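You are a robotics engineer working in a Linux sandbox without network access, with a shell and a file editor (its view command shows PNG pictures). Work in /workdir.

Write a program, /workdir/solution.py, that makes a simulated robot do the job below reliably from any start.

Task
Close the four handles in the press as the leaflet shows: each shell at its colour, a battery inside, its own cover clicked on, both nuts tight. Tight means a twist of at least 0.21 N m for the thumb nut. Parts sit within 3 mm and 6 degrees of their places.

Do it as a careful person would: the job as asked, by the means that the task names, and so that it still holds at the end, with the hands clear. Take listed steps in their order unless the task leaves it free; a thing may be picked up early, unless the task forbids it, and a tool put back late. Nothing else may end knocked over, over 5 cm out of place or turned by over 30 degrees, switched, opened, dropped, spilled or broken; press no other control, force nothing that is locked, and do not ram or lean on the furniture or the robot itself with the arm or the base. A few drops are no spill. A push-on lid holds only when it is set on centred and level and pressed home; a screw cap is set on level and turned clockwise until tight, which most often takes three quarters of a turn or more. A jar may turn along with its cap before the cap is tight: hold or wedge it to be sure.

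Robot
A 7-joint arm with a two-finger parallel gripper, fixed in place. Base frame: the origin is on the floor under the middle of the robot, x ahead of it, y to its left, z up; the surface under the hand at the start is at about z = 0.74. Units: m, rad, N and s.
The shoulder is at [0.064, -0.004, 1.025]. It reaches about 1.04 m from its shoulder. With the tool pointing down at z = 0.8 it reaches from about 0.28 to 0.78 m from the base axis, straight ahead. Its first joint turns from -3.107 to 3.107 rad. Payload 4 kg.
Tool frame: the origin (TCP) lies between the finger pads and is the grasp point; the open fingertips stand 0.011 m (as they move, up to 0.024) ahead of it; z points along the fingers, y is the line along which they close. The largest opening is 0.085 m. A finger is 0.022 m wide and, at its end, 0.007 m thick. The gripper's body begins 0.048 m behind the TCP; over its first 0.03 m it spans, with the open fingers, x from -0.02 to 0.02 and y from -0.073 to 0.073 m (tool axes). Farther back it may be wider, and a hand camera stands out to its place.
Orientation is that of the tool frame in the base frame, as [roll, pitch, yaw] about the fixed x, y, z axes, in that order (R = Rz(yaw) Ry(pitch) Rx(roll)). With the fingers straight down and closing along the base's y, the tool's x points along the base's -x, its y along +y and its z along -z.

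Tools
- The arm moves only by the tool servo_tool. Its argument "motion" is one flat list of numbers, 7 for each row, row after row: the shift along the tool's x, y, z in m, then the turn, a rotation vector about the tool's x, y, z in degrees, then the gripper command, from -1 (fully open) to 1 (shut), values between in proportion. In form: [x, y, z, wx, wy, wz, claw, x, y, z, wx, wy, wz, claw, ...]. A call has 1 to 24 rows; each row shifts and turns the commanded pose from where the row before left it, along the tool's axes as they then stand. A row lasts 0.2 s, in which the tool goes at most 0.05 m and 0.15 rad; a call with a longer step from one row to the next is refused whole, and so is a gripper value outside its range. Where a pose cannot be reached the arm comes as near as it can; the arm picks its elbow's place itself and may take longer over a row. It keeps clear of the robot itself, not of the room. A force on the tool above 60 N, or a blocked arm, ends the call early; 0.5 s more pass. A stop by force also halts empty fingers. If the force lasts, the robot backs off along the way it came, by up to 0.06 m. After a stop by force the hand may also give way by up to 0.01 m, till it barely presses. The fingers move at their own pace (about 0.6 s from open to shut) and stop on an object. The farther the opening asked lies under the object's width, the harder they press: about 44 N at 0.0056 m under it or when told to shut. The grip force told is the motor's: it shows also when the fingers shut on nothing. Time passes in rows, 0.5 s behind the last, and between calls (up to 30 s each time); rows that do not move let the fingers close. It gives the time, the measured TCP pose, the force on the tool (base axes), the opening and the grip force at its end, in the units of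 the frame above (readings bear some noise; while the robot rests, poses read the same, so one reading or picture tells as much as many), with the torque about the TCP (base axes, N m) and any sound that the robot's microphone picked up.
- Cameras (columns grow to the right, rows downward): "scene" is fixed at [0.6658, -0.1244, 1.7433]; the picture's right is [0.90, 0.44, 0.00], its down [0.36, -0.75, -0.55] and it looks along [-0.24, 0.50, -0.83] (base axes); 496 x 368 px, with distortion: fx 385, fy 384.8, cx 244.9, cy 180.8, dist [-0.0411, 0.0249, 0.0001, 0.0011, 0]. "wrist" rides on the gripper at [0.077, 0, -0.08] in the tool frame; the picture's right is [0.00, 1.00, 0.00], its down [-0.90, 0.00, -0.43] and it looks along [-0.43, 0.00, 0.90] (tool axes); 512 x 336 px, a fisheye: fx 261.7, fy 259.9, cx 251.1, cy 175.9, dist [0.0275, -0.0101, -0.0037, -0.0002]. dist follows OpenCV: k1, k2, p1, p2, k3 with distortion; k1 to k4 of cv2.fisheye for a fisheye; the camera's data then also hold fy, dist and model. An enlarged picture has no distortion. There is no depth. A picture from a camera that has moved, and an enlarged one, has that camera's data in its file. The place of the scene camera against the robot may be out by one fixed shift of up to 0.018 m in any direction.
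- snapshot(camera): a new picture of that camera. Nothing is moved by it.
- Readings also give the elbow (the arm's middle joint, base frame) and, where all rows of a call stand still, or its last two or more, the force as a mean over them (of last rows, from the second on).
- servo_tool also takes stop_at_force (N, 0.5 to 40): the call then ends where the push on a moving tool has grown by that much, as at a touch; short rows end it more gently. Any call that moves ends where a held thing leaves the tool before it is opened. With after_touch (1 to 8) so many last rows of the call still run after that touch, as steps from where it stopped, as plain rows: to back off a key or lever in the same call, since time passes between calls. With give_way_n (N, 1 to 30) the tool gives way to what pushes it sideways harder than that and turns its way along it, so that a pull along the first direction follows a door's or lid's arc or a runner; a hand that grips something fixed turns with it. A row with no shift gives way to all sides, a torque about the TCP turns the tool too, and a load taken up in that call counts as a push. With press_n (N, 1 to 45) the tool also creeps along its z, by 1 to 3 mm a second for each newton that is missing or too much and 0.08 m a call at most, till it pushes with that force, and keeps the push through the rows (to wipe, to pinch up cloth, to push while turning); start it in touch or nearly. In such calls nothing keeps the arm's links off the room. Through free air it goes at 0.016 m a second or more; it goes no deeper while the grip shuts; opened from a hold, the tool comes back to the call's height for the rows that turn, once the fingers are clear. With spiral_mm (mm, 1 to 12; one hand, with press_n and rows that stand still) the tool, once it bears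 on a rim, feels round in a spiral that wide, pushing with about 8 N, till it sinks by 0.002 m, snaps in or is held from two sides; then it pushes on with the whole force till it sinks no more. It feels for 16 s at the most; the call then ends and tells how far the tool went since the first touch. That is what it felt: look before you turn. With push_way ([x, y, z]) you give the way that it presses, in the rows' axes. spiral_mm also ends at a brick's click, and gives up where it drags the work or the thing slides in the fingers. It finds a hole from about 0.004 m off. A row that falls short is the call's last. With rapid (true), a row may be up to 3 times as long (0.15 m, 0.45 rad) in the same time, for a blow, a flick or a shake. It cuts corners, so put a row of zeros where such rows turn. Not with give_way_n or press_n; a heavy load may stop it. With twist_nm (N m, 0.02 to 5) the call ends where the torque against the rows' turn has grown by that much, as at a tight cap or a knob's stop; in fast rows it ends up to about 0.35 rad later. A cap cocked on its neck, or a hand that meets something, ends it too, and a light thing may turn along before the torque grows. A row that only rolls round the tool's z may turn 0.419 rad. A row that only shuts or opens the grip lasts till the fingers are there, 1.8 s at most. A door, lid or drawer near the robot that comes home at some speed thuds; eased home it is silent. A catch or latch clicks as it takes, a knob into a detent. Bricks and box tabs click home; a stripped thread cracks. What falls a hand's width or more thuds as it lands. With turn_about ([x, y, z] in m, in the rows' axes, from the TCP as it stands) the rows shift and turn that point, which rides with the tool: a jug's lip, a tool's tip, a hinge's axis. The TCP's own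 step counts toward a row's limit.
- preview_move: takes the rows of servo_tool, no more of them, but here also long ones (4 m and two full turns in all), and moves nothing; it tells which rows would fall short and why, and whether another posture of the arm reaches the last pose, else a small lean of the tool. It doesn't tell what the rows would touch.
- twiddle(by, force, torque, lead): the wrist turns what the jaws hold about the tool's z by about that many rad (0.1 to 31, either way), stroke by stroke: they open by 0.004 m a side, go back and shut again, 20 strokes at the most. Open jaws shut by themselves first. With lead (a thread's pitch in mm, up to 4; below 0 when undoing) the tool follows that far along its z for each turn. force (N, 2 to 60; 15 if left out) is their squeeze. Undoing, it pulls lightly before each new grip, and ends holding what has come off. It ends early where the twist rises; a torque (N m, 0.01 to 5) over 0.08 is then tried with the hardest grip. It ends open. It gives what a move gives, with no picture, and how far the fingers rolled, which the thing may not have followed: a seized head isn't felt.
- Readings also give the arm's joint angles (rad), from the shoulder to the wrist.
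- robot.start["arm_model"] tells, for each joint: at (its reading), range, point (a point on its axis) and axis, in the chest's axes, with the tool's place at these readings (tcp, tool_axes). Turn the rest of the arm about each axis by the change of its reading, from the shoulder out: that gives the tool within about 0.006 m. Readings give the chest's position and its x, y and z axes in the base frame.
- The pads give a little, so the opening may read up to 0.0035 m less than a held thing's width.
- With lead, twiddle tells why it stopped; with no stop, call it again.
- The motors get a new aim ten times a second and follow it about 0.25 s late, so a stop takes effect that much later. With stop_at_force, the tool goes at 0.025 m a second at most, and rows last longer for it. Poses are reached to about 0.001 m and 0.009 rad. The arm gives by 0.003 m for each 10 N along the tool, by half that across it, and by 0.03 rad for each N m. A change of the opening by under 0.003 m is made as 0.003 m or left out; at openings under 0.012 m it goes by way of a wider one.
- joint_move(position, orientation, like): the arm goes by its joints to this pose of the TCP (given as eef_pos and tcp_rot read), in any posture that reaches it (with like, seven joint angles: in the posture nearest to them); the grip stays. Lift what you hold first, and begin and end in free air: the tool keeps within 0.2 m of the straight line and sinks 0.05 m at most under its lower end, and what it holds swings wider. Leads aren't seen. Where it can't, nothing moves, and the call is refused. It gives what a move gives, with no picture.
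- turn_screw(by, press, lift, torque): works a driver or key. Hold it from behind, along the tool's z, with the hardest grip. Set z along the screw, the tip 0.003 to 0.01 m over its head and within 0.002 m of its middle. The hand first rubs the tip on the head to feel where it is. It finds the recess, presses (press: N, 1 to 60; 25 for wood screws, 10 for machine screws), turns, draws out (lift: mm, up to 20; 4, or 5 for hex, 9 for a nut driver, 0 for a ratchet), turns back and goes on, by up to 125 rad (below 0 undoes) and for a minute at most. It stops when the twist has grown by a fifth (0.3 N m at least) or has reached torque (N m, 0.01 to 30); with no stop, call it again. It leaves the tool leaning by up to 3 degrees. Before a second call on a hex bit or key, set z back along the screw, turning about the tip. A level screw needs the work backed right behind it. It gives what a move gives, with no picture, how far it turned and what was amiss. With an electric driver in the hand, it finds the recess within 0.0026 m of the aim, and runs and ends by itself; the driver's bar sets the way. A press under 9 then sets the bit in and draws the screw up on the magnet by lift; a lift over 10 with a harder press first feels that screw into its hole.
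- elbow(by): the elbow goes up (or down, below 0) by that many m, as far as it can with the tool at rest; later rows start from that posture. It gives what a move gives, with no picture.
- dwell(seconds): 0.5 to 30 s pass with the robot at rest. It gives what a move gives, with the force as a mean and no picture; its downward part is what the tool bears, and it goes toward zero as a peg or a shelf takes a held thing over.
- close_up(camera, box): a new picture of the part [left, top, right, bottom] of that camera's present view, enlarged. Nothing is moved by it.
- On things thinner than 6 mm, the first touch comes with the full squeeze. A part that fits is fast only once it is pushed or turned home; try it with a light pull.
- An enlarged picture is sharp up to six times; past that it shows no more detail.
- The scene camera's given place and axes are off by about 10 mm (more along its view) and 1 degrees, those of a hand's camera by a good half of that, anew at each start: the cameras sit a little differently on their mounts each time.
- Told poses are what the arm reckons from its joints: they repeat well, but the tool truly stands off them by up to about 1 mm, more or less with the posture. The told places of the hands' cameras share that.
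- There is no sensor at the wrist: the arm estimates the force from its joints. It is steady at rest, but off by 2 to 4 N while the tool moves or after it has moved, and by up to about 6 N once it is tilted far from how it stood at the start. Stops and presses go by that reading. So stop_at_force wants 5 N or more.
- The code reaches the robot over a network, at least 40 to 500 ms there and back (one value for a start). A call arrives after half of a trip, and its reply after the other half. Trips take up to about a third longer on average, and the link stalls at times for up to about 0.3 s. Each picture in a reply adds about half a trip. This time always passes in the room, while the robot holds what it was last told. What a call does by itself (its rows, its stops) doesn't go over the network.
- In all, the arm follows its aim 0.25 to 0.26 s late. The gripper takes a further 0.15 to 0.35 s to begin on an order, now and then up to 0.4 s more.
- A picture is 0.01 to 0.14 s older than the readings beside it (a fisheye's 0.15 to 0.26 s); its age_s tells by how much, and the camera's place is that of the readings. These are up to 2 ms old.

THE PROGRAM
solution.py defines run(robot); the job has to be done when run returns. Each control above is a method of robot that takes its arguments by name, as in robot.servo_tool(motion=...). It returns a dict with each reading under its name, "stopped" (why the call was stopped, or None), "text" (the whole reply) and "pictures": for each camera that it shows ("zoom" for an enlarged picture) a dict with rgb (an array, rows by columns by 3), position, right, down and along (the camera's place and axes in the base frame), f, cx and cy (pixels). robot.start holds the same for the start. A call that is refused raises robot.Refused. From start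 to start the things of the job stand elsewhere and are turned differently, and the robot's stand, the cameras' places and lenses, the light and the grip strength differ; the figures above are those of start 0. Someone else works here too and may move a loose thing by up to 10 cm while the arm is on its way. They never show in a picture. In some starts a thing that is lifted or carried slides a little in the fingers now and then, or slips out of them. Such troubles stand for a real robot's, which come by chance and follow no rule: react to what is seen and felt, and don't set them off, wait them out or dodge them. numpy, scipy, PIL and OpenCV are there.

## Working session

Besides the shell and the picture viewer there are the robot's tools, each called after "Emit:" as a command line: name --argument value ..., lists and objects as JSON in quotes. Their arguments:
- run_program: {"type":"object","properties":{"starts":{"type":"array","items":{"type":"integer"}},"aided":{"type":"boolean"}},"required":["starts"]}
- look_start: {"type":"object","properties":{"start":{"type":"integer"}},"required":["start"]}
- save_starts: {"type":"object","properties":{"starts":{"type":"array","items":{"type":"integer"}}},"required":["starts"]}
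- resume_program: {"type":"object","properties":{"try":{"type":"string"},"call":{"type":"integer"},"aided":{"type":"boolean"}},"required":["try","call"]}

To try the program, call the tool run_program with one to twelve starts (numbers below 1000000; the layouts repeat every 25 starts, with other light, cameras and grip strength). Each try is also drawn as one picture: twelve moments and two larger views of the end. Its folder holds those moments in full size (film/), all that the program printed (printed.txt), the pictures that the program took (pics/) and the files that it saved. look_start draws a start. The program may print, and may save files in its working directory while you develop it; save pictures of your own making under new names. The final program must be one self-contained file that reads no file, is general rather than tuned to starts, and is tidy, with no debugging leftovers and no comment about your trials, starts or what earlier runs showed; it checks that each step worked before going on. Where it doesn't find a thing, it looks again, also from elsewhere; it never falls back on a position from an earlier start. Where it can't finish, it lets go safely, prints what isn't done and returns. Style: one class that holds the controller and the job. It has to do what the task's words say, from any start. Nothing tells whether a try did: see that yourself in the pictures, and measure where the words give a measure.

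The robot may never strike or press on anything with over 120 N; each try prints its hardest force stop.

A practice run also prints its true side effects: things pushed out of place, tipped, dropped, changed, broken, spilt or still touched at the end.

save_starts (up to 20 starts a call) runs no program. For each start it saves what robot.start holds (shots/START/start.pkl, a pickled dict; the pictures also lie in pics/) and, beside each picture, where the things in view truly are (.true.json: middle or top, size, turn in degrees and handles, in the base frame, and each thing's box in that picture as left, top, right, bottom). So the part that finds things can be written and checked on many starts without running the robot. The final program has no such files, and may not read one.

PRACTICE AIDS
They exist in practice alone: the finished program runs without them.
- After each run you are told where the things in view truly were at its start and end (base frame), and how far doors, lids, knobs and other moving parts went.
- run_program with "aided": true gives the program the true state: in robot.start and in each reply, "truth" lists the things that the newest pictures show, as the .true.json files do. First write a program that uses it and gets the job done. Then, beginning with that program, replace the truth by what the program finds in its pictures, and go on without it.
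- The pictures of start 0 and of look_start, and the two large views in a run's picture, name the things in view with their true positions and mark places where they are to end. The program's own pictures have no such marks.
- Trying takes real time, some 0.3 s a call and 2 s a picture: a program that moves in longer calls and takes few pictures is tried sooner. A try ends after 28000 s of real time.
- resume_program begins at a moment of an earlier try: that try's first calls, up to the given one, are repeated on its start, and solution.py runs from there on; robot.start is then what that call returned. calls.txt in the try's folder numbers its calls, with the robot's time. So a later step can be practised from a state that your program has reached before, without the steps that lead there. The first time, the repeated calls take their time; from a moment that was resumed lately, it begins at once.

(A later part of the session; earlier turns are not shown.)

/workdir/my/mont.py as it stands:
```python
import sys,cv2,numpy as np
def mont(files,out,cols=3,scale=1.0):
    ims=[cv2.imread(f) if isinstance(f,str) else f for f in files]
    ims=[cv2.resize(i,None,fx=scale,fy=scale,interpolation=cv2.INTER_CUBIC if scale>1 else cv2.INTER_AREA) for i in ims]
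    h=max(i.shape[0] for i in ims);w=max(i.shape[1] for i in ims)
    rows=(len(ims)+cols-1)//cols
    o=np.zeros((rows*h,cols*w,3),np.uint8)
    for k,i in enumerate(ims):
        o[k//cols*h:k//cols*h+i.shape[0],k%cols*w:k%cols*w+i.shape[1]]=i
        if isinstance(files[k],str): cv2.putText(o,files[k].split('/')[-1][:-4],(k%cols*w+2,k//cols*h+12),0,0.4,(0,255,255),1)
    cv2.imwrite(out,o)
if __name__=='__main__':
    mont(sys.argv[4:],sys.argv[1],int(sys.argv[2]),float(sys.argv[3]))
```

View /workdir/runs/010_start2/film.png

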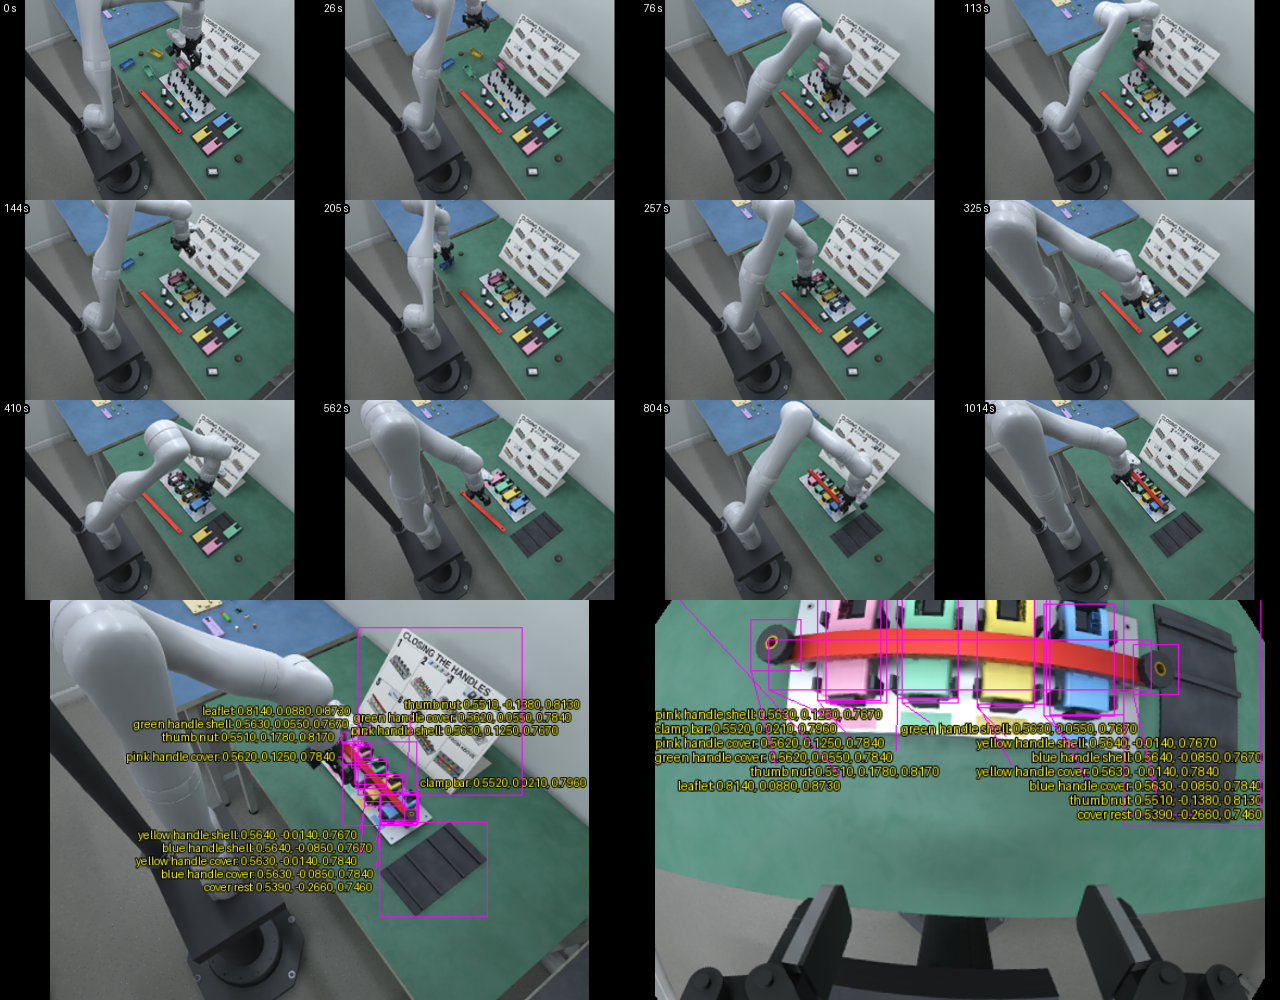

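```bash
cd /workdir; awk '$1>=240 && $1<=350' runs/010_start2/log.txt | cut -c1-260 | grep -v '< plan\|snapshot\|close_up\|press_shift'
```

```text
 240  505.8     observe (1.1s) {'shell': 0, 'battery': 0, 'cover': 0, 'bar': 1, 'nut': 2}
 241  508.3     . servo 3  [-198.    -8.4   75.9   -0.2   -0.4  -83.3] w=42.4 F=[0.1 0.1 0.4] q3=-0.03 mean force=[0.15, 0.11, 0.4] joints allow a turn about the tool's z of=[2.967, -5.934]
 242  509.7     . servo 4  [-198.1   -8.3   34.5    0.1    0.   -83.3] w=42.4 F=[-0.1  1.7  0.9] q3=-0.02 joints allow a turn about the tool's z of=[2.793, -5.934]
 243  511.1     . servo 3 {'stop_at_force': 12} [-197.9   -7.8   14.1    0.1    0.   -83.3] w=42.4 F=[-0.8  0.8  0.5] q3=-0.01 joints allow a turn about the tool's z of=[2.793, -5.934]
 244  512.7     . servo 3  [-197.7   -7.8   14.4    0.1    0.   -83.3] w=22.0 F=[-1.2  1.4  2.6] q3=-0.01 mean force=[-1.18, 0.68, 0.89] joints allow a turn about the tool's z of=[2.793, -5.934]
 245  514.1     . servo 4  [-197.9   -8.1   49.2    0.1    0.   -83.3] w=22.0 F=[-0.9 -0.6 -2.5] q3=-0.02 joints allow a turn about the tool's z of=[2.793, -5.934]
 245  514.1   < take plan(<red bar held [-198.2   -8.1  -14.6    0.     0.    96.6]> hold=[ -0.   -0.   28.9  -0.   -0.  180. ] h=5 open=42 goal=True cost=0.6) (2.6s)
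 245  514.1   > insert [ -4.   0.  34.   0.   0. -90.]
 246  519.5     . servo 24  [ -2.9  -0.3 100.5   0.    0.1  89.9] w=22.0 F=[ 0.2 -1.  -3.4] q3=-0.85 joints allow a turn about the tool's z of=[5.411, -2.443]
 247  520.5     . servo 2  [ -2.9  -0.4 100.8  -0.1   0.2  89.8] w=22.0 F=[ 0.2 -0.8 -3.2] q3=-0.85 mean force=[0.14, -0.78, -3.25] joints allow a turn about the tool's z of=[5.411, -2.443]
 248  520.5     in_hand True change [-0.3  0.4 -4.6 -0.1  1.3  0. ] vs plan [-0.5  0.4 -4.7 -0.1  1.3  0. ] share=0.90 shown=0.26 (0.0s)
 249  521.9     . servo 3  [-3.3  1.  97.1  0.   1.1 89.8] w=22.0 F=[-0.3 -0.7 -2.5] q3=-0.84 joints allow a turn about the tool's z of=[5.411, -2.443]
 250  523.9     . servo 3 {'stop_at_force': 11} [-3.5  0.3 73.2 -0.2  1.  89.8] w=22.0 F=[-1.  -0.3 -2. ] q3=-0.81 stopped=stopped in row 3: the force on the tool changed by as much as was asked; the commanded pose now lies on the row's line, as far along as t
 251  525.3     . servo 4  [ -3.4   0.7 101.5  -0.1   1.4  89.8] w=22.0 F=[-0.4  0.3 -2.2] q3=-0.83 joints allow a turn about the tool's z of=[5.411, -2.443]
 252  526.7     . servo 4  [ -4.    0.3 105.9   0.    1.4  90.3] w=22.0 F=[ 0.6  0.4 -2.3] q3=-0.84 mean force=[0.48, 0.41, -2.19] joints allow a turn about the tool's z of=[5.411, -2.443]
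 253  526.7     in_hand True change [-1.  -0.   0.1  0.   5.1  0.1] vs plan [-1.5  0.3 -4.6 -0.1  6.5  0.1] share=0.88 shown=0.27 (0.0s)
 254  528.3     . servo 4  [-4.3 -1.  97.9  0.1  6.5 90.2] w=22.0 F=[ 0.1 -0.2 -2.7] q3=-0.78 joints allow a turn about the tool's z of=[5.411, -2.443]
 255  529.9     . servo 3 {'stop_at_force': 11} [-4.2 -0.7 84.8  0.2  6.3 90.3] w=22.0 F=[-0.4 -0.2 -1. ] q3=-0.76 stopped=stopped in row 2: the force on the tool changed by as much as was asked; the commanded pose now lies on the row's line, as far along as t
 256  531.3     . servo 4  [ -4.1  -0.4 105.3   0.1   6.5  90.2] w=22.0 F=[ 0.8 -0.4 -2.6] q3=-0.78 joints allow a turn about the tool's z of=[5.411, -2.443]
 257  532.7     . servo 4  [ -4.4   1.9 105.   -0.3   6.8  89.7] w=22.0 F=[ 0.4 -0.3 -2.9] q3=-0.77 mean force=[0.36, -0.32, -2.9] joints allow a turn about the tool's z of=[5.411, -2.443]
 258  532.7     in_hand True change [-0.2  0.1  0.9 -0.   1.2 -0.1] vs plan [-1.6  0.4 -3.7 -0.1  7.6  0. ] share=0.66 shown=0.21 (0.2s)
 259  534.5     . servo 4  [-3.9  6.7 97.  -0.1  7.9 89.6] w=22.0 F=[ 0.6 -1.4 -2.7] q3=-0.75 joints allow a turn about the tool's z of=[5.411, -2.443]
 260  536.1     . servo 3 {'stop_at_force': 11} [-3.9  7.  84.3 -0.3  7.6 89.7] w=22.0 F=[ 0.7 -0.4 -1.8] q3=-0.74 stopped=stopped in row 2: the force on the tool changed by as much as was asked; the commanded pose now lies on the row's line, as far along as t
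 261  537.5     . servo 4  [ -4.3   6.6 105.3   0.    8.   89.6] w=22.0 F=[ 0.6 -0.2 -2.6] q3=-0.75 joints allow a turn about the tool's z of=[5.411, -2.443]
 262  538.9     . servo 4  [ -4.5   2.1 104.6  -0.1   8.   90.3] w=22.0 F=[ 0.2 -0.2 -2.5] q3=-0.75 mean force=[0.19, -0.23, -2.5] joints allow a turn about the tool's z of=[5.411, -2.443]
 263  538.9     in_hand True change [-0.2 -0.3  0.2  0.1  1.2  0. ] vs plan [-1.8  0.1 -3.5 -0.1  8.8  0. ] share=0.64 shown=0.19 (0.2s)
 264  540.6     . servo 4  [-4.3 -3.7 96.7  0.   9.2 90.1] w=22.0 F=[ 0.1  0.  -2.2] q3=-0.73 joints allow a turn about the tool's z of=[5.411, -2.443]
 265  542.2     . servo 3 {'stop_at_force': 11} [-4.2 -3.1 84.1  0.1  9.1 90.2] w=22.0 F=[ 0.2 -0.7 -1.6] q3=-0.72 stopped=stopped in row 2: the force on the tool changed by as much as was asked; the commanded pose now lies on the row's line, as far along as t
 266  543.6     . servo 4  [ -4.4  -4.1 104.4   0.1   9.2  90.1] w=22.0 F=[ 0.3 -1.4 -3.1] q3=-0.73 joints allow a turn about the tool's z of=[5.411, -2.443]
 267  545.0     . servo 4  [ -4.4   2.7 103.8  -0.2   8.8  90. ] w=22.0 F=[-0.3 -0.4 -3.3] q3=-0.74 mean force=[-0.29, -0.38, -3.36] joints allow a turn about the tool's z of=[5.411, -2.443]
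 268  545.0     in_hand True change [-0.2  0.2  0.8 -0.   1.1 -0. ] vs plan [-1.9  0.3 -2.7 -0.1  9.9 -0. ] share=0.66 shown=0.23 (0.2s)
 269  546.7     . servo 4  [-3.9 10.1 95.1 -0.1  9.7 90. ] w=22.0 F=[ 0.1 -0.4 -2.3] q3=-0.72 joints allow a turn about the tool's z of=[5.411, -2.443]
 270  548.3     . servo 3 {'stop_at_force': 11} [-3.5 10.6 84.  -0.1  9.6 90.1] w=22.0 F=[ 1.4 -0.8 -2.1] q3=-0.70 stopped=stopped in row 2: the force on the tool changed by as much as was asked; the commanded pose now lies on the row's line, as far along as t
 271  549.8     . servo 4  [ -4.2  11.  104.2  -0.3  10.3  90.1] w=22.0 F=[ 0.6 -0.1 -3.1] q3=-0.71 joints allow a turn about the tool's z of=[5.411, -2.443]
 271  549.8   < insert False (1.2s)
 271  549.8   > set_aside
 271  549.8     < free_spot [-185.   -15.   -13.6    0.     0.   -80. ] (0.4s)
 272  552.6     . servo 9  [-186.4  -11.3   43.4   -0.     9.3   99.6] w=22.0 F=[ 0.9 -0.3 -1.9] q3=-0.67 mean force=[0.71, -0.45, -2.2] joints allow a turn about the tool's z of=[5.934, -2.793]
 273  552.6     in_hand True change [-0.1 -0.2  0.8  0.   0.5  0. ] vs plan [-1.9  0.2 -1.9 -0.  10.4  0. ] share=0.98 shown=0.26 (0.0s)
 274  553.7     . servo 2  [-185.9  -10.4   36.6    0.    10.8  100.2] w=22.0 F=[ 0.9 -0.9 -2.2] q3=-0.63 joints allow a turn about the tool's z of=[5.934, -2.793]
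 275  555.2     . servo 3 {'stop_at_force': 7} [-185.9  -11.    13.5   -0.    10.3  100.1] w=22.0 F=[-0.5 -1.  -0.7] q3=-0.56 joints allow a turn about the tool's z of=[5.934, -2.793]
 275  555.2     > release [-185.   -15.   -13.6    0.     0.   -80. ] 12
 276  556.7       . servo 3  [-185.8  -10.9   12.3   -0.    10.6  100.2] w=34.4 F=[-0.6 -0.8  0.2] q3=-0.55 mean force=[-0.54, -0.92, 0.14] joints allow a turn about the tool's z of=[5.934, -2.793]
 277  558.5       . servo 6  [-186.   -10.8   57.8   -0.1   10.6  100.2] w=34.4 F=[ 0.  -0.9  0.3] q3=-0.69 mean force=[-0.15, -0.92, 0.43] joints allow a turn about the tool's z of=[5.934, -2.793]
 277  558.5     < release None (0.0s)
 277  558.5   < set_aside None (0.5s)
 277  558.5 < fit_one None (4.3s)
 277  558.5 > fit_one plan(<red bar loose [-185.   -15.   -13.6    0.     0.   -80. ]> hold=[ 0.   0.  28.9 -0.   0.   0. ] h=5 open=42 goal=True cost=0.5)
 277  558.5   > take plan(<red bar loose [-185.   -15.   -13.6    0.     0.   -80. ]> hold=[ 0.   0.  28.9 -0.   0.   0. ] h=5 open=42 goal=True cost=0.5)
 277  558.5     > measure_bar <red bar loose [-185.   -15.   -13.6    0.     0.   -80. ]>
 278  562.4       . servo 16  [-202.4  -17.4  140.6   -0.3   -9.8   10.3] w=84.8 F=[-0.1  0.5  0.9] q3=-0.64 mean force=[-0.07, 0.51, 1.04] joints allow a turn about the tool's z of=[3.316, -4.538]
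 279  562.4       observe (1.5s) {'shell': 0, 'battery': 0, 'cover': 0, 'bar': 1, 'nut': 2}
 279  562.4     < measure_bar True (1.5s)
 280  567.2     . servo 15  [-184.4  -13.9   73.5   -0.    -0.3  -79.6] w=56.0 F=[-0.1 -0.2  1.6] q3=-0.12 mean force=[-0.05, -0.23, 1.49] joints allow a turn about the tool's z of=[2.967, -5.76]
 281  567.2     observe (1.2s) {'shell': 0, 'battery': 0, 'cover': 0, 'bar': 1, 'nut': 2}
 282  569.8     . servo 3  [-184.5  -13.9   73.5    0.    -0.3  -79.6] w=42.0 F=[-0.1 -0.2  1.7] q3=-0.12 mean force=[-0.08, -0.24, 1.67] joints allow a turn about the tool's z of=[2.967, -5.76]
 283  571.2     . servo 4  [-185.5  -14.    33.9   -0.1   -0.3  -79.6] w=42.0 F=[ 0.6 -0.2 -0.2] q3=-0.08 joints allow a turn about the tool's z of=[2.967, -5.76]
 284  572.5     . servo 3 {'stop_at_force': 12} [-185.7  -13.9   13.3   -0.1   -0.3  -79.6] w=42.0 F=[-0.8 -0.2  0.4] q3=-0.06 joints allow a turn about the tool's z of=[2.967, -5.76]
 285  574.3     . servo 3  [-185.5  -14.6   13.8   -0.1   -0.3  -79.6] w=22.0 F=[-0.5 -0.8  0.6] q3=-0.06 mean force=[-0.25, -0.27, 0.52] joints allow a turn about the tool's z of=[2.967, -5.76]
 286  575.7     . servo 4  [-185.3  -13.8   48.8    0.    -0.3  -79.6] w=22.0 F=[-0.7 -0.3 -2.2] q3=-0.12 joints allow a turn about the tool's z of=[2.967, -5.76]
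 286  575.7   < take plan(<red bar held [-185.4  -14.3  -14.7    0.     0.   -79.8]> hold=[ 0.   0.  28.9 -0.   0.   0. ] h=5 open=42 goal=True cost=0.5) (3.0s)
 286  575.7   > insert [-4.  0. 34.  0.  0. 90.]
 287  581.2     . servo 24  [ -4.    1.2 100.    0.    0.4  89.8] w=22.0 F=[ 0.2  0.1 -1.9] q3=-0.92 joints allow a turn about the tool's z of=[5.411, -2.443]
 288  582.0     . servo 1  [ -4.    1.2 100.   -0.    0.3  89.8] w=22.0 F=[ 0.2  0.  -1.9] q3=-0.92 mean force=[0.2, 0.09, -1.87] joints allow a turn about the tool's z of=[5.411, -2.443]
 289  582.0     in_hand True change [ 0.2 -0.2 -4.5  0.1 -0.9 -0.1] vs plan [-0.1 -0.2 -4.   0.1 -0.9 -0.1] share=0.93 shown=0.25 (0.0s)
 290  583.3     . servo 3  [-4.6  2.  97.  -0.1  1.  90.1] w=22.0 F=[-0.2  0.2 -2.3] q3=-0.91 joints allow a turn about the tool's z of=[5.411, -2.443]
 291  585.2     . servo 3 {'stop_at_force': 11} [-4.2  1.2 64.1 -0.1  0.8 90.1] w=22.0 F=[ 0.8 -0.9 -2.2] q3=-0.88 joints allow a turn about the tool's z of=[5.411, -2.443]
 291  585.2   < insert True (0.2s)
 291  585.2   > release [-4.  0. 34.  0.  0. 90.]
 292  586.8     . servo 3  [-4.1  1.7 64.3  0.1  1.3 90.1] w=30.4 F=[ 0.7 -0.9 -0.6] q3=-0.87 mean force=[0.67, -0.94, -0.76] joints allow a turn about the tool's z of=[5.411, -2.443]
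 293  588.6     . servo 6  [ -4.    2.  108.7  -0.1   1.3  90.1] w=30.4 F=[-0.2  0.1 -0.7] q3=-0.92 mean force=[-0.18, 0.17, -0.58] joints allow a turn about the tool's z of=[5.411, -2.443]
 293  588.6   < release None (0.0s)
 293  588.6 < fit_one None (3.2s)
 293  588.6 > fit_one plan(<black nut loose [-56.  425.2 -13.5   0.    0.    0.1]> hold=[-0.   0.  26.2 -0.  -0.  45. ] h=3 open=52 goal=True cost=0.0)
 293  588.6   > take plan(<black nut loose [-56.  425.2 -13.5   0.    0.    0.1]> hold=[-0.   0.  26.2 -0.  -0.  45. ] h=3 open=52 goal=True cost=0.0)
 294  592.0     . servo 13  [-56.7 425.9  70.   -0.1   0.2  45.2] w=56.4 F=[0.5 1.  0.5] q3=-0.64 mean force=[0.75, 1.13, 0.23] joints allow a turn about the tool's z of=[3.491, -3.665]
 294  592.0     > swing [-56.7 425.9  70.   -0.1   0.2  45.2]
 295  594.5       . joint   [-56.3 426.4  70.8   0.    0.5  45.1] w=56.4 F=[ 0.4  0.2 -0.2] q3=-0.01
 296  595.2       . servo 1  [-56.4 426.1  70.3   0.    0.5  45.1] w=56.4 F=[ 0.5  0.2 -0.3] q3=-0.01 mean force=[0.43, 0.2, -0.26] joints allow a turn about the tool's z of=[3.491, -3.491]
 296  595.2     < swing True (0.0s)
 297  595.2     observe (0.0s) {'shell': 0, 'battery': 0, 'cover': 0, 'bar': 0, 'nut': 2}
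 298  596.9     . servo 4  [-56.5 425.4  34.7   0.1   0.1  45.1] w=52.4 F=[0.9 0.  0.8] q3=-0.02 joints allow a turn about the tool's z of=[3.491, -3.491]
 299  598.4     . servo 3 {'stop_at_force': 12} [-56.2 425.8  12.8   0.1   0.1  45.1] w=52.4 F=[-1.2 -0.2  0.3] q3=-0.02 joints allow a turn about the tool's z of=[3.491, -3.491]
 300  599.9     . servo 3  [-56.2 425.8  13.1   0.1   0.1  45.1] w=31.2 F=[-1.1 -0.2  0.4] q3=-0.02 mean force=[-1.11, -0.2, 0.37] joints allow a turn about the tool's z of=[3.491, -3.491]
 301  601.4     . servo 4  [-56.5 425.4  47.4   0.1   0.1  45.1] w=31.2 F=[ 0.  -1.4 -0.3] q3=-0.02 joints allow a turn about the tool's z of=[3.491, -3.491]
 301  601.4   < take plan(<black nut held [-56.  425.5 -13.3   0.    0.    0.1]> hold=[-0.   0.  26.2 -0.  -0.  45. ] h=3 open=52 goal=True cost=0.0) (0.3s)
 301  601.4   > insert [  -4.  -158.    58.7    0.     0.   -60. ]
 302  605.4     . servo 17  [  -4.4 -158.5   99.1    0.1    0.1  -15.1] w=31.2 F=[ 0.3  0.8 -0.5] q3=0.24 mean force=[0.4, 0.59, -0.27] joints allow a turn about the tool's z of=[3.84, -3.84]
 303  605.4     in_hand True change [-0.5 -0.7 -0.6 -0.6  0.7 -0. ] vs plan [-0.5 -0.7 -0.9 -0.6  0.7 -0. ] share=0.67 shown=0.73 (0.2s)
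 304  607.1     . servo 4  [  -3.8 -158.1   91.7   -0.3   -1.   -15.1] w=31.2 F=[0.5 0.1 0.3] q3=0.24 joints allow a turn about the tool's z of=[3.84, -3.84]
 305  608.4     . servo 2 {'stop_at_force': 7} [  -3.5 -158.3   84.9   -0.2   -1.   -15.1] w=31.2 F=[ 1.1 -0.7  0.7] q3=0.23 stopped=stopped in row 2: the force on the tool changed by as much as was asked; the commanded pose now lies on the row's line, as far 
 305  608.4   < insert True (0.3s)
 305  608.4   > tighten [  -3.5 -158.3   84.9   -0.2   -1.   -15.1]
 306  673.3     . twidd  {'by': 31, 'force': 15, 'torque': 0.32, 'lead': 1.25} [  -4.1 -158.    81.4    0.4    1.2  144.2] w=47.2 F=[ 0.3 -0.1  0.5] q3=0.97 mean force=[0.43, -0.25, 0.36] fingers rolled=16.057 strokes=6
 307  675.5     . servo 23  [  -4.1 -157.5   81.    -0.2    1.2  113.2] w=44.0 F=[-0.1  0.3  0.7] q3=1.93 out of reach, approached as far as the arm can=row 6 (row 6: joint 7 at its end (1 is at the shoulder); short by 0.0 m and 0.122 rad) joints allow a turn 
 308  736.5     . twidd  {'by': 31, 'force': 15, 'torque': 0.32, 'lead': 1.25} [  -4.3 -157.7   79.7    0.3    1.2  132.9] w=47.2 F=[-0.4  0.5  0. ] q3=1.06 mean force=[-0.3, 0.39, 0.11] fingers rolled=12.217 strokes=5
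 309  738.8     . servo 22  [  -6.1 -158.4   80.1   -0.8    1.1  112.8] w=44.0 F=[ 0.3 -0.4  0.3] q3=2.07 out of reach, approached as far as the arm can=row 4 (row 4: joint 6, 7 at its end (1 is at the shoulder); short by 0.002 m and 0.07 rad) joints allow a t
 310  804.3     . twidd  {'by': 31, 'force': 15, 'torque': 0.32, 'lead': 1.25} [  -4.2 -157.6   78.8    0.4   -0.8  -82.4] w=48.0 F=[-0.3 -0.4  0.3] q3=0.59 stopped=the twist at the wrist rose to the torque asked for mean force=[-0.26, -0.29, 0.3] fingers roll
 310  804.3   < tighten True (0.1s)
 310  804.3   > release [  -4. -158.   51.    0.    0.  -60.] 12
 311  805.5     . servo 3  [  -4.2 -157.6   78.8    0.4   -0.8  -82.4] w=44.0 F=[-0.3 -0.5  0.3] q3=0.59 mean force=[-0.33, -0.45, 0.31] joints allow a turn about the tool's z of=[2.793, -5.061]
 312  807.5     . servo 6  [  -3.9 -157.8  123.9    0.4   -0.8  -82.4] w=44.0 F=[ 0.2  0.5 -0.1] q3=0.62 mean force=[0.14, 0.5, 0.08] joints allow a turn about the tool's z of=[2.793, -5.061]
 312  807.5   < release None (0.0s)
 312  807.5   > sits <black nut loose [  -4. -158.   51.    0.    0.  -60.]> [  -4. -158.   51.    0.    0.  -60.]
 313  807.5     inspect nut [ 0.2 -0.2  0.4  0.1  2.  -0. ] share=0.52 shown=1.00 (0.2s)
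 313  807.5   < sits True (0.2s)
 313  807.5 < fit_one None (0.9s)
 313  807.5 > fit_one plan(<black nut loose [ -22.5 -444.2  -13.4    0.     0.     0.1]> hold=[  0.    0.   26.2  -0.    0.  -45. ] h=3 open=52 goal=True cost=0.0)
 313  807.5   > take plan(<black nut loose [ -22.5 -444.2  -13.4    0.     0.     0.1]> hold=[  0.    0.   26.2  -0.    0.  -45. ] h=3 open=52 goal=True cost=0.0)
 314  810.4     . servo 10  [ -22.5 -444.7   72.5   -0.1    0.   -45. ] w=56.0 F=[ 0.7  0.4 -0.3] q3=0.39 mean force=[0.91, -0.03, -0.28] joints allow a turn about the tool's z of=[3.491, -3.491]
 315  810.4     observe (0.1s) {'shell': 0, 'battery': 0, 'cover': 0, 'bar': 0, 'nut': 1}
 316  812.1     . servo 4  [ -22.4 -444.8   34.    -0.2    0.1  -45. ] w=52.0 F=[-0.1  0.2  0.3] q3=0.40 joints allow a turn about the tool's z of=[3.491, -3.491]
 317  813.5     . servo 3 {'stop_at_force': 12} [ -22.3 -445.    12.1   -0.1    0.1  -45. ] w=52.0 F=[-0.2  0.4 -0.2] q3=0.39 joints allow a turn about the tool's z of=[3.491, -3.491]
 318  815.3     . servo 3  [ -22.2 -445.    12.5   -0.1    0.1  -45. ] w=32.0 F=[-0.1  0.4 -0.1] q3=0.39 mean force=[-0.14, 0.41, -0.11] joints allow a turn about the tool's z of=[3.491, -3.491]
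 319  816.9     . servo 4  [ -22.2 -445.5   48.1   -0.2    0.   -45. ] w=32.0 F=[ 0.2  0.8 -0.7] q3=0.40 joints allow a turn about the tool's z of=[3.491, -3.491]
 319  816.9   < take plan(<black nut held [ -22.7 -445.1  -13.3    0.     0.     0.1]> hold=[  0.    0.   26.2  -0.    0.  -45. ] h=3 open=52 goal=True cost=0.0) (0.3s)
 319  816.9   > insert [ -4.  158.   58.7   0.    0.   60. ]
 320  821.1     . servo 18  [ -4.2 158.1  98.    0.   -0.1  15.1] w=32.0 F=[-0.2  0.4 -0.7] q3=0.14 mean force=[0.12, 0.36, -0.89] joints allow a turn about the tool's z of=[3.665, -3.84]
 321  821.1     in_hand True change [ 0.6 -0.2 -0.   0.   0.   0. ] vs plan [ 0.4 -0.   0.3  0.   0.   0. ] share=0.62 shown=0.73 (0.1s)
 322  822.8     . servo 4  [ -5.6 157.1  89.7   0.   -0.1  15.1] w=32.0 F=[-0.4  0.1 -0.2] q3=0.14 joints allow a turn about the tool's z of=[3.665, -3.84]
 323  824.1     . servo 2 {'stop_at_force': 7} [ -6.3 157.2  80.8  -0.1   0.4  15.1] w=30.8 F=[ 0.7 -0.5  1. ] q3=0.14 stopped=stopped in row 2: the force on the tool changed by as much as was asked; the commanded pose now lies on the row's line, as far along 
 323  824.1   < insert True (0.3s)
 323  824.1   > tighten [ -6.3 157.2  80.8  -0.1   0.4  15.1]
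 324  888.1     . twidd  {'by': 31, 'force': 15, 'torque': 0.32, 'lead': 1.25} [  -5.   158.2   77.3   -0.7    0.2 -175.1] w=45.6 F=[0.  1.2 0.8] q3=0.81 mean force=[0.32, 1.01, 0.54] fingers rolled=15.882 strokes=6
 325  890.3     . servo 24  [ -5.  158.1  77.   -0.    0.  151. ] w=45.6 F=[ 0.6  0.2 -0.2] q3=1.83 out of reach, approached as far as the arm can=row 6 (row 6: joint 7 at its end (1 is at the shoulder); short by 0.0 m and 0.122 rad) joints allow a turn about 
 326  907.7     . twidd  {'by': 31, 'force': 15, 'torque': 0.32, 'lead': 1.25} [-26.  175.   63.    0.4   1.8 -28.4] w=0.0 F=[-0.1  0.6  0.8] q3=1.40 stopped=the grip shut on nothing mean force=[0.1, 0.58, 0.96] fingers rolled=0.0 strokes=0
 327  910.1     . servo 9  [-29.3 158.7  62.    1.    3.6  14. ] w=44.8 F=[-34.4  -3.7   5.5] q3=1.31 joints allow a turn about the tool's z of=[3.84, -3.84]
 328  911.9     . twidd  {'by': 31, 'force': 15, 'torque': 0.32, 'lead': 1.25} [-30.7 152.3  66.6  -0.2   1.2  13.8] w=0.0 F=[-1.   0.5  0.3] q3=1.32 stopped=the grip shut on nothing mean force=[-9.6, -3.02, 0.41] fingers rolled=0.0 strokes=0
 329  913.6     . servo 6  [-28.4 157.1  62.6   1.    3.6  13.8] w=44.4 F=[-34.8  -4.1   2.3] q3=1.29 joints allow a turn about the tool's z of=[3.84, -3.84]
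 330  915.3     . twidd  {'by': 31, 'force': 15, 'torque': 0.32, 'lead': 1.25} [-30.8 151.8  67.2  -0.1   0.9  14. ] w=0.0 F=[ 0.   0.6 -0.6] q3=1.30 stopped=the grip shut on nothing mean force=[-3.25, -0.56, -1.98] fingers rolled=0.0 strokes=0
 331  917.1     . servo 6  [-28.1 156.9  63.3   0.7   3.5  13.7] w=44.8 F=[-35.8  -5.6   3. ] q3=1.27 joints allow a turn about the tool's z of=[3.84, -3.84]
 332  931.8     . twidd  {'by': 31, 'force': 15, 'torque': 0.32, 'lead': 1.25} [-31.2 152.4  65.   -0.3   1.6   7.2] w=0.0 F=[ 0.2 -0.1  0.4] q3=1.28 stopped=the grip shut on nothing mean force=[0.23, -0.1, 0.45] fingers rolled=0.017 strokes=1
 333  933.6     . servo 6  [-28.9 157.6  62.3   0.7   3.3  13.4] w=44.4 F=[-32.8  -5.3   4.1] q3=1.24 joints allow a turn about the tool's z of=[3.84, -3.84]
 334  935.6     . twidd  {'by': 31, 'force': 15, 'torque': 0.32, 'lead': 1.25} [-30.9 152.9  66.4  -0.3   1.4  13.2] w=0.0 F=[-0.3 -0.4 -0.4] q3=1.25 stopped=the grip shut on nothing mean force=[-2.79, -1.38, -0.27] fingers rolled=0.0 strokes=0
 335  937.5     . servo 6  [-28.5 157.6  63.1   0.6   3.5  13.8] w=44.4 F=[-33.2  -4.6   4.1] q3=1.22 joints allow a turn about the tool's z of=[3.84, -3.84]
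 335  937.5   < tighten False (0.1s)
 335  937.5   > release [ -4. 158.  51.   0.   0.  60.] 12
 336  938.7     . servo 3  [-28.5 157.6  63.1   0.6   3.5  13.8] w=44.4 F=[-33.4  -4.6   4.2] q3=1.22 mean force=[-33.36, -4.49, 4.21] joints allow a turn about the tool's z of=[3.84, -3.84]
 337  940.5     . servo 6  [ -6.3 157.  111.5  -0.2   0.4  15. ] w=44.0 F=[-0.9  0.1  0.2] q3=1.28 mean force=[-0.79, 0.05, 0.42] joints allow a turn about the tool's z of=[3.84, -3.84]
 337  940.5   < release None (0.0s)
 337  940.5   > sits <black nut loose [ -4. 158.  51.   0.   0.  60.]> [ -4. 158.  51.   0.   0.  60.]
 338  940.5     inspect nut [ 2.3 -1.8  7.1  0.  -1.3 -0. ] share=0.78 shown=1.00 (0.2s)
 338  940.5   < sits False (0.2s)
 338  940.5 < fit_one None (0.8s)
 338  940.5 > fit_one plan(<black nut loose [ -1.2 159.1  58.1   0.   -1.3  60. ]> hold=[  0.    0.   26.2  -0.    0.  -45. ] h=3 open=52 goal=True cost=0.0)
 338  940.5   > take plan(<black nut loose [ -1.2 159.1  58.1   0.   -1.3  60. ]> hold=[  0.    0.   26.2  -0.    0.  -45. ] h=3 open=52 goal=True cost=0.0)
 339  942.5     . servo 5  [ -1.6 158.2 144.7   0.7  -0.7  15.1] w=56.0 F=[-0.2  0.8 -0.1] q3=1.29 mean force=[-0.32, 0.77, -0.14] joints allow a turn about the tool's z of=[3.84, -3.84]
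 339  942.5     > swing [ -1.5 158.6 144.3   0.9  -0.9  15. ]
 340  946.6       . joint   [ -1.5 157.7 144.7   0.8  -0.8  14.9] w=56.0 F=[0.4 1.  0.6] q3=-0.00
 341  947.4       . servo 1  [ -1.7 157.8 144.7   0.8  -0.8  15. ] w=56.0 F=[0.4 1.  0.6] q3=-0.00 mean force=[0.41, 1.03, 0.65] joints allow a turn about the tool's z of=[3.665, -3.84]
 341  947.4     < swing True (0.0s)
 342  947.4     observe (0.0s) {'shell': 0, 'battery': 0, 'cover': 0, 'bar': 0, 'nut': 1}
 343  949.0     . servo 4  [ -2.1 157.9 106.1   0.8  -0.8  14.9] w=52.0 F=[0.3 0.6 0.1] q3=-0.00 joints allow a turn about the tool's z of=[3.665, -3.84]
 344  950.4     . servo 3 {'stop_at_force': 12} [ -2.2 158.5  83.8   0.8  -0.8  15. ] w=52.0 F=[-0.2 -0.3  1.6] q3=-0.00 joints allow a turn about the tool's z of=[3.665, -3.84]
 345  952.0     . servo 3  [ -2.3 158.1  84.2   0.7  -0.8  15. ] w=31.2 F=[ 0.2 -1.4  2.2] q3=-0.00 mean force=[0.06, -0.83, 1.95] joints allow a turn about the tool's z of=[3.665, -3.84]
 346  953.5     . servo 4  [ -1.8 158.5 120.2   0.8  -0.9  15. ] w=0.0 F=[-0.1  0.1 -0.4] q3=-0.01 stopped=stopped in row 4: the held thing left the tool; the commanded pose is now the measured one joints allow a turn about the tool's z of=[3.665, -3.84] stopp
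 346  953.5       > lose
 346  953.5         forget <black nut gone [ -1.9 159.1  58.2   0.   -1.3  60. ]>
 347  955.1         . servo 3  [ -1.9 158.5 120.    0.8  -0.9  14.9] w=10.0 F=[-0.1 -0.4 -0.2] q3=-0.01 mean force=[-0.03, -0.37, -0.26] joints allow a turn about the tool's z of=[3.665, -3.84]
 348  956.3         . servo 3  [ -1.7 158.7 140.1   0.8  -0.9  14.9] w=10.0 F=[ 0.  -0.4 -0.7] q3=-0.01 joints allow a turn about the tool's z of=[3.665, -3.84]
 349  958.1         . servo 6  [-31.6 148.3 151.5  -0.  -15.1  20. ] w=84.8 F=[ 0.2 -0.3  0.7] q3=-0.03 mean force=[0.29, -0.37, 0.2] joints allow a turn about the tool's z of=[4.014, -4.014]
 350  958.1         observe (0.0s) {'shell': 0, 'battery': 0, 'cover': 0, 'bar': 0, 'nut': 0}
 350  958.1       < lose None (0.1s)
 350  958.1     ! NOT HOLDING
 350  958.1   < take None (0.4s)
 350  958.1 < fit_one None (0.4s)
 350  958.1 > search nut
```

```bash
cd /workdir; grep -n 'fit_one plan\|False\|stopped=\|search\|NOT' runs/010_start0/log.txt | grep -v 'stopped=the push' | cut -c1-220 | head -70
```

```text
39:  15   27.4 < plan plan(<pink shell loose [149.8 262.2 -13.6   0.    0.   59.1]> hold=[-20.8   0.   33.3  -0.  -30.   -0. ] h=9 open=64 goal=False cost=10.0) (0.1s)
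40:  15   27.4 < plan plan(<yellow shell loose [ 94.6 409.6 -13.6   0.    0.   59.8]> hold=[-20.8   0.   33.3  -0.  -30.   -0. ] h=9 open=64 goal=False cost=9.9) (0.1s)
41:  15   27.4 < plan plan(<blue shell loose [-175.8  279.8  -13.6    0.     0.  -132.6]> hold=[-10.   -0.   30.7  -0.   -0.  180. ] h=9 open=64 goal=False cost=8.0) (0.2s)
42:  15   27.4 > fit_one plan(<green shell loose [-50.6 279.6 -13.6   0.    0.  -10.4]> hold=[-10.    0.   30.7  -0.    0.    0. ] h=9 open=64 goal=True cost=0.1)
71:  28   76.7 < plan plan(<pink shell loose [149.8 262.2 -13.6   0.    0.   59.1]> hold=[-20.8   0.   33.3  -0.  -30.   -0. ] h=9 open=64 goal=False cost=10.0) (0.1s)
72:  28   76.7 < plan plan(<yellow shell loose [ 94.6 409.6 -13.6   0.    0.   59.8]> hold=[-20.8   0.   33.3  -0.  -30.   -0. ] h=9 open=64 goal=False cost=9.9) (0.1s)
73:  28   76.7 < plan plan(<blue shell loose [-175.8  279.8  -13.6    0.     0.  -132.6]> hold=[-10.   -0.   30.7  -0.   -0.  180. ] h=9 open=64 goal=False cost=8.0) (0.2s)
74:  28   76.7 > fit_one plan(<blue shell loose [-175.8  279.8  -13.6    0.     0.  -132.6]> hold=[-10.   -0.   30.7  -0.   -0.  180. ] h=9 open=64 goal=False cost=8.0)
75:  28   76.7   > take plan(<blue shell loose [-175.8  279.8  -13.6    0.     0.  -132.6]> hold=[-10.   -0.   30.7  -0.   -0.  180. ] h=9 open=64 goal=False cost=8.0)
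79:  30   80.4     < plan plan(<blue shell loose [-175.9  280.2  -13.6    0.     0.  -133.3]> hold=[-10.   -0.   30.7  -0.   -0.  180. ] h=9 open=64 goal=False cost=8.0) (0.2s)
84:  34   91.5   < take plan(<blue shell held [-175.9  280.2  -13.6    0.     0.  -133.3]> hold=[-10.   -0.   30.7  -0.   -0.  180. ] h=9 open=64 goal=False cost=8.0) (5.1s)
98:  40  102.8 < plan plan(<pink shell loose [149.8 262.2 -13.6   0.    0.   59.1]> hold=[-20.8   0.   33.3  -0.  -30.   -0. ] h=9 open=64 goal=False cost=10.0) (0.1s)
99:  40  102.8 < plan plan(<yellow shell loose [ 94.6 409.6 -13.6   0.    0.   59.8]> hold=[-20.8   0.   33.3  -0.  -30.   -0. ] h=9 open=64 goal=False cost=9.9) (0.1s)
101:  40  102.8 > fit_one plan(<blue shell loose [-155.   240.   -13.6    0.     0.   120. ]> hold=[-10.    0.   40.7  -0.    0.    0. ] h=19 open=64 goal=True cost=4.6)
135:  56  136.3 < plan plan(<pink shell loose [149.8 262.2 -13.6   0.    0.   59.1]> hold=[-20.8   0.   33.3  -0.  -30.   -0. ] h=9 open=64 goal=False cost=10.0) (0.1s)
136:  56  136.3 < plan plan(<yellow shell loose [ 94.6 409.6 -13.6   0.    0.   59.8]> hold=[-20.8   0.   33.3  -0.  -30.   -0. ] h=9 open=64 goal=False cost=9.9) (0.1s)
137:  56  136.3 > fit_one plan(<yellow shell loose [ 94.6 409.6 -13.6   0.    0.   59.8]> hold=[-20.8   0.   33.3  -0.  -30.   -0. ] h=9 open=64 goal=False cost=9.9)
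138:  56  136.3   > take plan(<yellow shell loose [ 94.6 409.6 -13.6   0.    0.   59.8]> hold=[-20.8   0.   33.3  -0.  -30.   -0. ] h=9 open=64 goal=False cost=9.9)
142:  58  140.6     < plan plan(<yellow shell loose [ 94.4 409.2 -13.5   0.    0.   59.7]> hold=[-20.8   0.   33.3  -0.  -30.   -0. ] h=9 open=64 goal=False cost=9.9) (0.1s)
147:  62  152.5   < take plan(<yellow shell held [ 94.4 409.2 -13.5   0.    0.   59.7]> hold=[-20.8   0.   33.3  -0.  -30.   -0. ] h=9 open=64 goal=False cost=9.9) (5.0s)
154:  66  158.4     . servo 3 {'stop_at_force': 7} [-10.2 278.1  21.1  -0.3 -31.   20.6] w=43.2 F=[ 0.9 -0.5  0.5] q3=0.31 stopped=stopped in row 3: the force on the tool changed by as much as was asked; the commanded po
161:  68  161.9 < plan plan(<pink shell loose [149.8 262.2 -13.6   0.    0.   59.1]> hold=[-20.8   0.   33.3  -0.  -30.   -0. ] h=9 open=64 goal=False cost=10.0) (0.1s)
163:  68  161.9 > fit_one plan(<yellow shell loose [ 10.  285.  -13.6   0.    0.   20. ]> hold=[-10.    0.   30.7  -0.    0.    0. ] h=9 open=64 goal=True cost=0.0)
192:  81  185.5 < plan plan(<pink shell loose [149.8 262.2 -13.6   0.    0.   59.1]> hold=[-20.8   0.   33.3  -0.  -30.   -0. ] h=9 open=64 goal=False cost=10.0) (0.1s)
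193:  81  185.5 > fit_one plan(<pink shell loose [149.8 262.2 -13.6   0.    0.   59.1]> hold=[-20.8   0.   33.3  -0.  -30.   -0. ] h=9 open=64 goal=False cost=10.0)
194:  81  185.5   > take plan(<pink shell loose [149.8 262.2 -13.6   0.    0.   59.1]> hold=[-20.8   0.   33.3  -0.  -30.   -0. ] h=9 open=64 goal=False cost=10.0)
198:  83  189.0     < plan plan(<pink shell loose [150.  261.7 -13.5   0.    0.   59. ]> hold=[-20.8   0.   33.3  -0.  -30.   -0. ] h=9 open=64 goal=False cost=10.0) (0.1s)
203:  87  200.2   < take plan(<pink shell held [150.  261.7 -13.5   0.    0.   59. ]> hold=[-20.8   0.   33.3  -0.  -30.   -0. ] h=9 open=64 goal=False cost=10.0) (4.9s)
210:  91  205.8     . servo 3 {'stop_at_force': 7} [  7.7 239.8  21.4  -0.5 -31.2  40.3] w=43.2 F=[ 0.1 -0.3  0. ] q3=-0.12 stopped=stopped in row 3: the force on the tool changed by as much as was asked; the commanded p
218:  93  209.3 > fit_one plan(<pink shell loose [ 25.  255.  -13.6   0.    0.   40. ]> hold=[-23.    0.   39.5  -0.   -8.   -0. ] h=16.5 open=64 goal=True cost=3.9)
251: 106  233.2 > fit_one plan(<black battery loose [-110.7  -44.2  -13.6    0.     0.     2. ]> hold=[ 0.   0.  34.5 -0.   0.   0. ] h=12 open=58 goal=True cost=0.0)
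283: 119  253.5 > fit_one plan(<black battery loose [-127.9 -150.7  -13.6    0.     0.    15.7]> hold=[ 0.   0.  34.5 -0.   0.   0. ] h=12 open=58 goal=True cost=0.1)
314: 132  273.9 > fit_one plan(<black battery loose [-135.8  105.1  -13.6    0.     0.   -26.3]> hold=[ 0.   0.  34.5 -0.   0.   0. ] h=12 open=58 goal=True cost=0.2)
344: 145  294.2 > fit_one plan(<black battery loose [-130.8   34.5  -13.6    0.     0.     8.2]> hold=[ 0.   0.  34.5 -0.   0.   0. ] h=12 open=58 goal=True cost=0.0)
377: 158  314.5 > fit_one plan(<blue cover loose [  12.6 -244.    -0.8    0.     0.    -0.4]> hold=[-5.   0.  19.7 -0.   0.   0. ] h=-2 open=62 goal=True cost=0.3)
417: 177  348.0 > fit_one plan(<yellow cover loose [-133.5 -243.    -0.7    0.     0.    -0.4]> hold=[-5.   0.  19.7 -0.   0.   0. ] h=-2 open=62 goal=True cost=0.3)
448: 193  374.1     . servo 2 {'stop_at_force': 7} [ -1.9 -35.1  58.4   0.1  -0.1   0.2] w=0.0 F=[ 1.  -0.1  0.7] q3=0.25 stopped=stopped in row 2: the force on the tool changed by as much as was asked; the commanded pos
456: 196  380.4 > fit_one plan(<green cover loose [  10.2 -319.2   -0.8    0.     0.    -0.4]> hold=[-5.   0.  19.7 -0.   0.   0. ] h=-2 open=62 goal=True cost=0.3)
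493: 214  411.4 > fit_one plan(<pink cover loose [-133.8 -319.1   -0.9    0.     0.    -0.3]> hold=[-5.   0.  19.7 -0.   0.   0. ] h=-2 open=62 goal=True cost=0.3)
530: 232  442.6 > fit_one plan(<red bar loose [-235.1    9.8  -13.6    0.     0.    88.9]> hold=[ 0.   0.  28.9 -0.   0.   0. ] h=5 open=42 goal=True cost=0.5)
560: 247  469.3 < plan plan(<black nut loose [-44.3 426.6 -13.5   0.    0.  -45. ]> hold=[-0.  -3.2 27.5  6.3 -6.3 89.8] h=3 open=52 goal=False cost=7.0) (0.2s)
561: 247  469.3 < plan plan(<black nut loose [ 148.6 -461.4  -13.6    0.     0.   -45. ]> hold=[-11.2  -3.   28.6   3.9 -29.8  14.7] h=3 open=52 goal=False cost=9.8) (0.1s)
562: 247  469.3 > fit_one plan(<black nut loose [-44.3 426.6 -13.5   0.    0.  -45. ]> hold=[-0.  -3.2 27.5  6.3 -6.3 89.8] h=3 open=52 goal=False cost=7.0)
563: 247  469.3   > take plan(<black nut loose [-44.3 426.6 -13.5   0.    0.  -45. ]> hold=[-0.  -3.2 27.5  6.3 -6.3 89.8] h=3 open=52 goal=False cost=7.0)
567: 249  472.8     < plan plan(<black nut loose [-44.7 427.8 -13.4   0.    0.  -45. ]> hold=[-0.  -3.2 27.5  6.3 -6.3 89.8] h=3 open=52 goal=False cost=7.0) (0.1s)
572: 253  479.9   < take plan(<black nut held [-44.7 427.8 -13.4   0.    0.  -45. ]> hold=[-0.  -3.2 27.5  6.3 -6.3 89.8] h=3 open=52 goal=False cost=7.0) (0.3s)
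587: 259  489.3 < plan plan(<black nut loose [ 148.6 -461.4  -13.6    0.     0.   -45. ]> hold=[-11.2  -3.   28.6   3.9 -29.8  14.7] h=3 open=52 goal=False cost=9.8) (0.1s)
588: 259  489.3 > fit_one plan(<black nut loose [-50.  360.  -13.6   0.    0.  -20. ]> hold=[-0.   0.  26.2 -0.  -0.  60. ] h=3 open=52 goal=True cost=0.0)
611: 273  584.3     . twidd  {'by': 31, 'force': 15, 'torque': 0.32, 'lead': 1.25} [ -16.6 -136.6   74.3   -0.7    2.1  -39.3] w=34.8 F=[-0.9 -0.3  5.2] q3=1.52 stopped=the force on the tool passed its limit at 74 N (the
613: 275  614.9     . twidd  {'by': 31, 'force': 15, 'torque': 0.32, 'lead': 1.25} [  -4.  -158.3   73.9    0.1    0.1 -113.2] w=46.0 F=[-0.1  0.2 -0.7] q3=1.29 stopped=the twist at the wrist rose to the torque asked for
623: 278  618.1   < sits False (0.1s)
626: 278  618.1 < plan plan(<black nut loose [ 148.6 -461.4  -13.6    0.     0.   -45. ]> hold=[-11.2  -3.   28.6   3.9 -29.8  14.7] h=3 open=52 goal=False cost=9.8) (0.1s)
627: 278  618.1 > fit_one plan(<black nut loose [  -4.9 -160.    57.7    0.    -0.5  -75. ]> hold=[-0.   0.  26.2 -0.  -0.  60. ] h=3 open=52 goal=True cost=0.0)
654: 294  724.6     . twidd  {'by': 31, 'force': 15, 'torque': 0.32, 'lead': 1.25} [ -22.6 -139.3   74.5    1.2    0.   -42.8] w=0.0 F=[ 0.5 -0.3 -0.5] q3=1.27 stopped=the grip shut on nothing mean force=[0.5, -0.2, -0.5
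656: 296  753.9     . twidd  {'by': 31, 'force': 15, 'torque': 0.32, 'lead': 1.25} [  -4.1 -157.9   74.4   -0.    -0.7  -31.1] w=46.8 F=[-0.7 -0.6 -1.5] q3=0.81 stopped=the twist at the wrist rose to the torque asked for
666: 299  757.0   < sits False (0.1s)
669: 299  757.0 < plan plan(<black nut loose [ 148.6 -461.4  -13.6    0.     0.   -45. ]> hold=[-11.2  -3.   28.6   3.9 -29.8  14.7] h=3 open=52 goal=False cost=9.8) (0.1s)
670: 299  757.0 > fit_one plan(<black nut loose [  -1.6 -158.7   54.3    0.2   -0.1  -75. ]> hold=[-0.   0.  26.2 -0.  -0.  60. ] h=3 open=52 goal=True cost=0.0)
694: 312  787.0     . twidd  {'by': 31, 'force': 15, 'torque': 0.32, 'lead': 1.25} [  -2.1 -158.9   81.5    0.1   -1.1  -36.2] w=48.1 F=[0.  0.  0.3] q3=0.09 stopped=the twist at the wrist rose to the torque asked for me
704: 315  790.1   < sits False (0.1s)
707: 315  790.1 < plan plan(<black nut loose [ 148.6 -461.4  -13.6    0.     0.   -45. ]> hold=[-11.2  -3.   28.6   3.9 -29.8  14.7] h=3 open=52 goal=False cost=9.8) (0.1s)
708: 315  790.1 > fit_one plan(<black nut loose [  -3.9 -158.6   53.7   -5.5    1.9  -75. ]> hold=[-0.   0.  26.2 -0.  -0.  60. ] h=3 open=52 goal=True cost=0.0)
724: 324  803.5     . servo 4  [  -4.4 -157.5   81.2    0.    -2.7  -14.8] w=31.7 F=[ 2.8  2.1 -3.2] q3=-0.01 stopped=stopped in row 4: the arm was blocked; the commanded pose is now the measured one joints allow a turn 
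725: 325  804.8     . servo 2 {'stop_at_force': 7} [  -4.4 -157.5   81.2   -0.    -2.7  -14.7] w=31.7 F=[ 0.5  0.3 -2.3] q3=-0.01 stopped=stopped in row 2: the force on the tool changed by as much as was asked; the comma
728: 326  816.3     . twidd  {'by': 31, 'force': 15, 'torque': 0.32, 'lead': 1.25} [  -4.7 -157.5   81.3    0.1   -3.3  -15.5] w=47.6 F=[ 0.7  0.  -0.6] q3=-0.00 stopped=the twist at the wrist rose to the torque asked fo
740: 329  819.5 < plan plan(<black nut loose [ 148.6 -461.4  -13.6    0.     0.   -45. ]> hold=[-11.2  -3.   28.6   3.9 -29.8  14.7] h=3 open=52 goal=False cost=9.8) (0.1s)
741: 329  819.5 > fit_one plan(<black nut loose [ 148.6 -461.4  -13.6    0.     0.   -45. ]> hold=[-11.2  -3.   28.6   3.9 -29.8  14.7] h=3 open=52 goal=False cost=9.8)
742: 329  819.5   > take plan(<black nut loose [ 148.6 -461.4  -13.6    0.     0.   -45. ]> hold=[-11.2  -3.   28.6   3.9 -29.8  14.7] h=3 open=52 goal=False cost=9.8)
746: 331  822.8     < plan plan(<black nut loose [ 148.6 -460.8  -13.4    0.     0.   -45. ]> hold=[-11.2  -3.   28.6   3.9 -29.8  14.7] h=3 open=52 goal=False cost=9.8) (0.1s)
751: 335  829.5   < take plan(<black nut held [ 148.6 -460.8  -13.4    0.     0.   -45. ]> hold=[-11.2  -3.   28.6   3.9 -29.8  14.7] h=3 open=52 goal=False cost=9.8) (0.3s)
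```

```bash
cd /workdir/runs; ls 010_start2 | head -60; python3 ../my/mont.py ../my/m.png 4 0.75 010_start2/o_248_hand.jpg 010_start2/o_289_hand.jpg 010_start2/o_303_hand.jpg 010_start2/o_321_hand.jpg 010_start2/o_313_seat.jpg 010_start2/o_338_seat.jpg 010_start0/o_278_seat.jpg 010_start0/o_299_seat.jpg; python3 -c "
import cv2;print(cv2.imread('010_start2/o_248_hand.jpg').shape)"
```

```text
calls.txt
film
film.png
job.pkl
log.txt
o_023_hand.jpg
o_028_seat.jpg
o_038_hand.jpg
o_043_seat.jpg
o_053_hand.jpg
o_058_seat.jpg
o_083_hand.jpg
o_088_seat.jpg
o_098_hand.jpg
o_103_seat.jpg
o_113_hand.jpg
o_118_seat.jpg
o_128_hand.jpg
o_133_seat.jpg
o_159_hand.jpg
o_164_seat.jpg
o_172_hand.jpg
o_177_seat.jpg
o_190_hand.jpg
o_195_seat.jpg
o_208_hand.jpg
o_213_seat.jpg
o_226_hand.jpg
o_231_seat.jpg
o_248_hand.jpg
o_253_hand.jpg
o_258_hand.jpg
o_263_hand.jpg
o_268_hand.jpg
o_273_hand.jpg
o_289_hand.jpg
o_303_hand.jpg
o_313_seat.jpg
o_321_hand.jpg
o_338_seat.jpg
pics
printed.txt
solution.py
(512, 512, 3)
```

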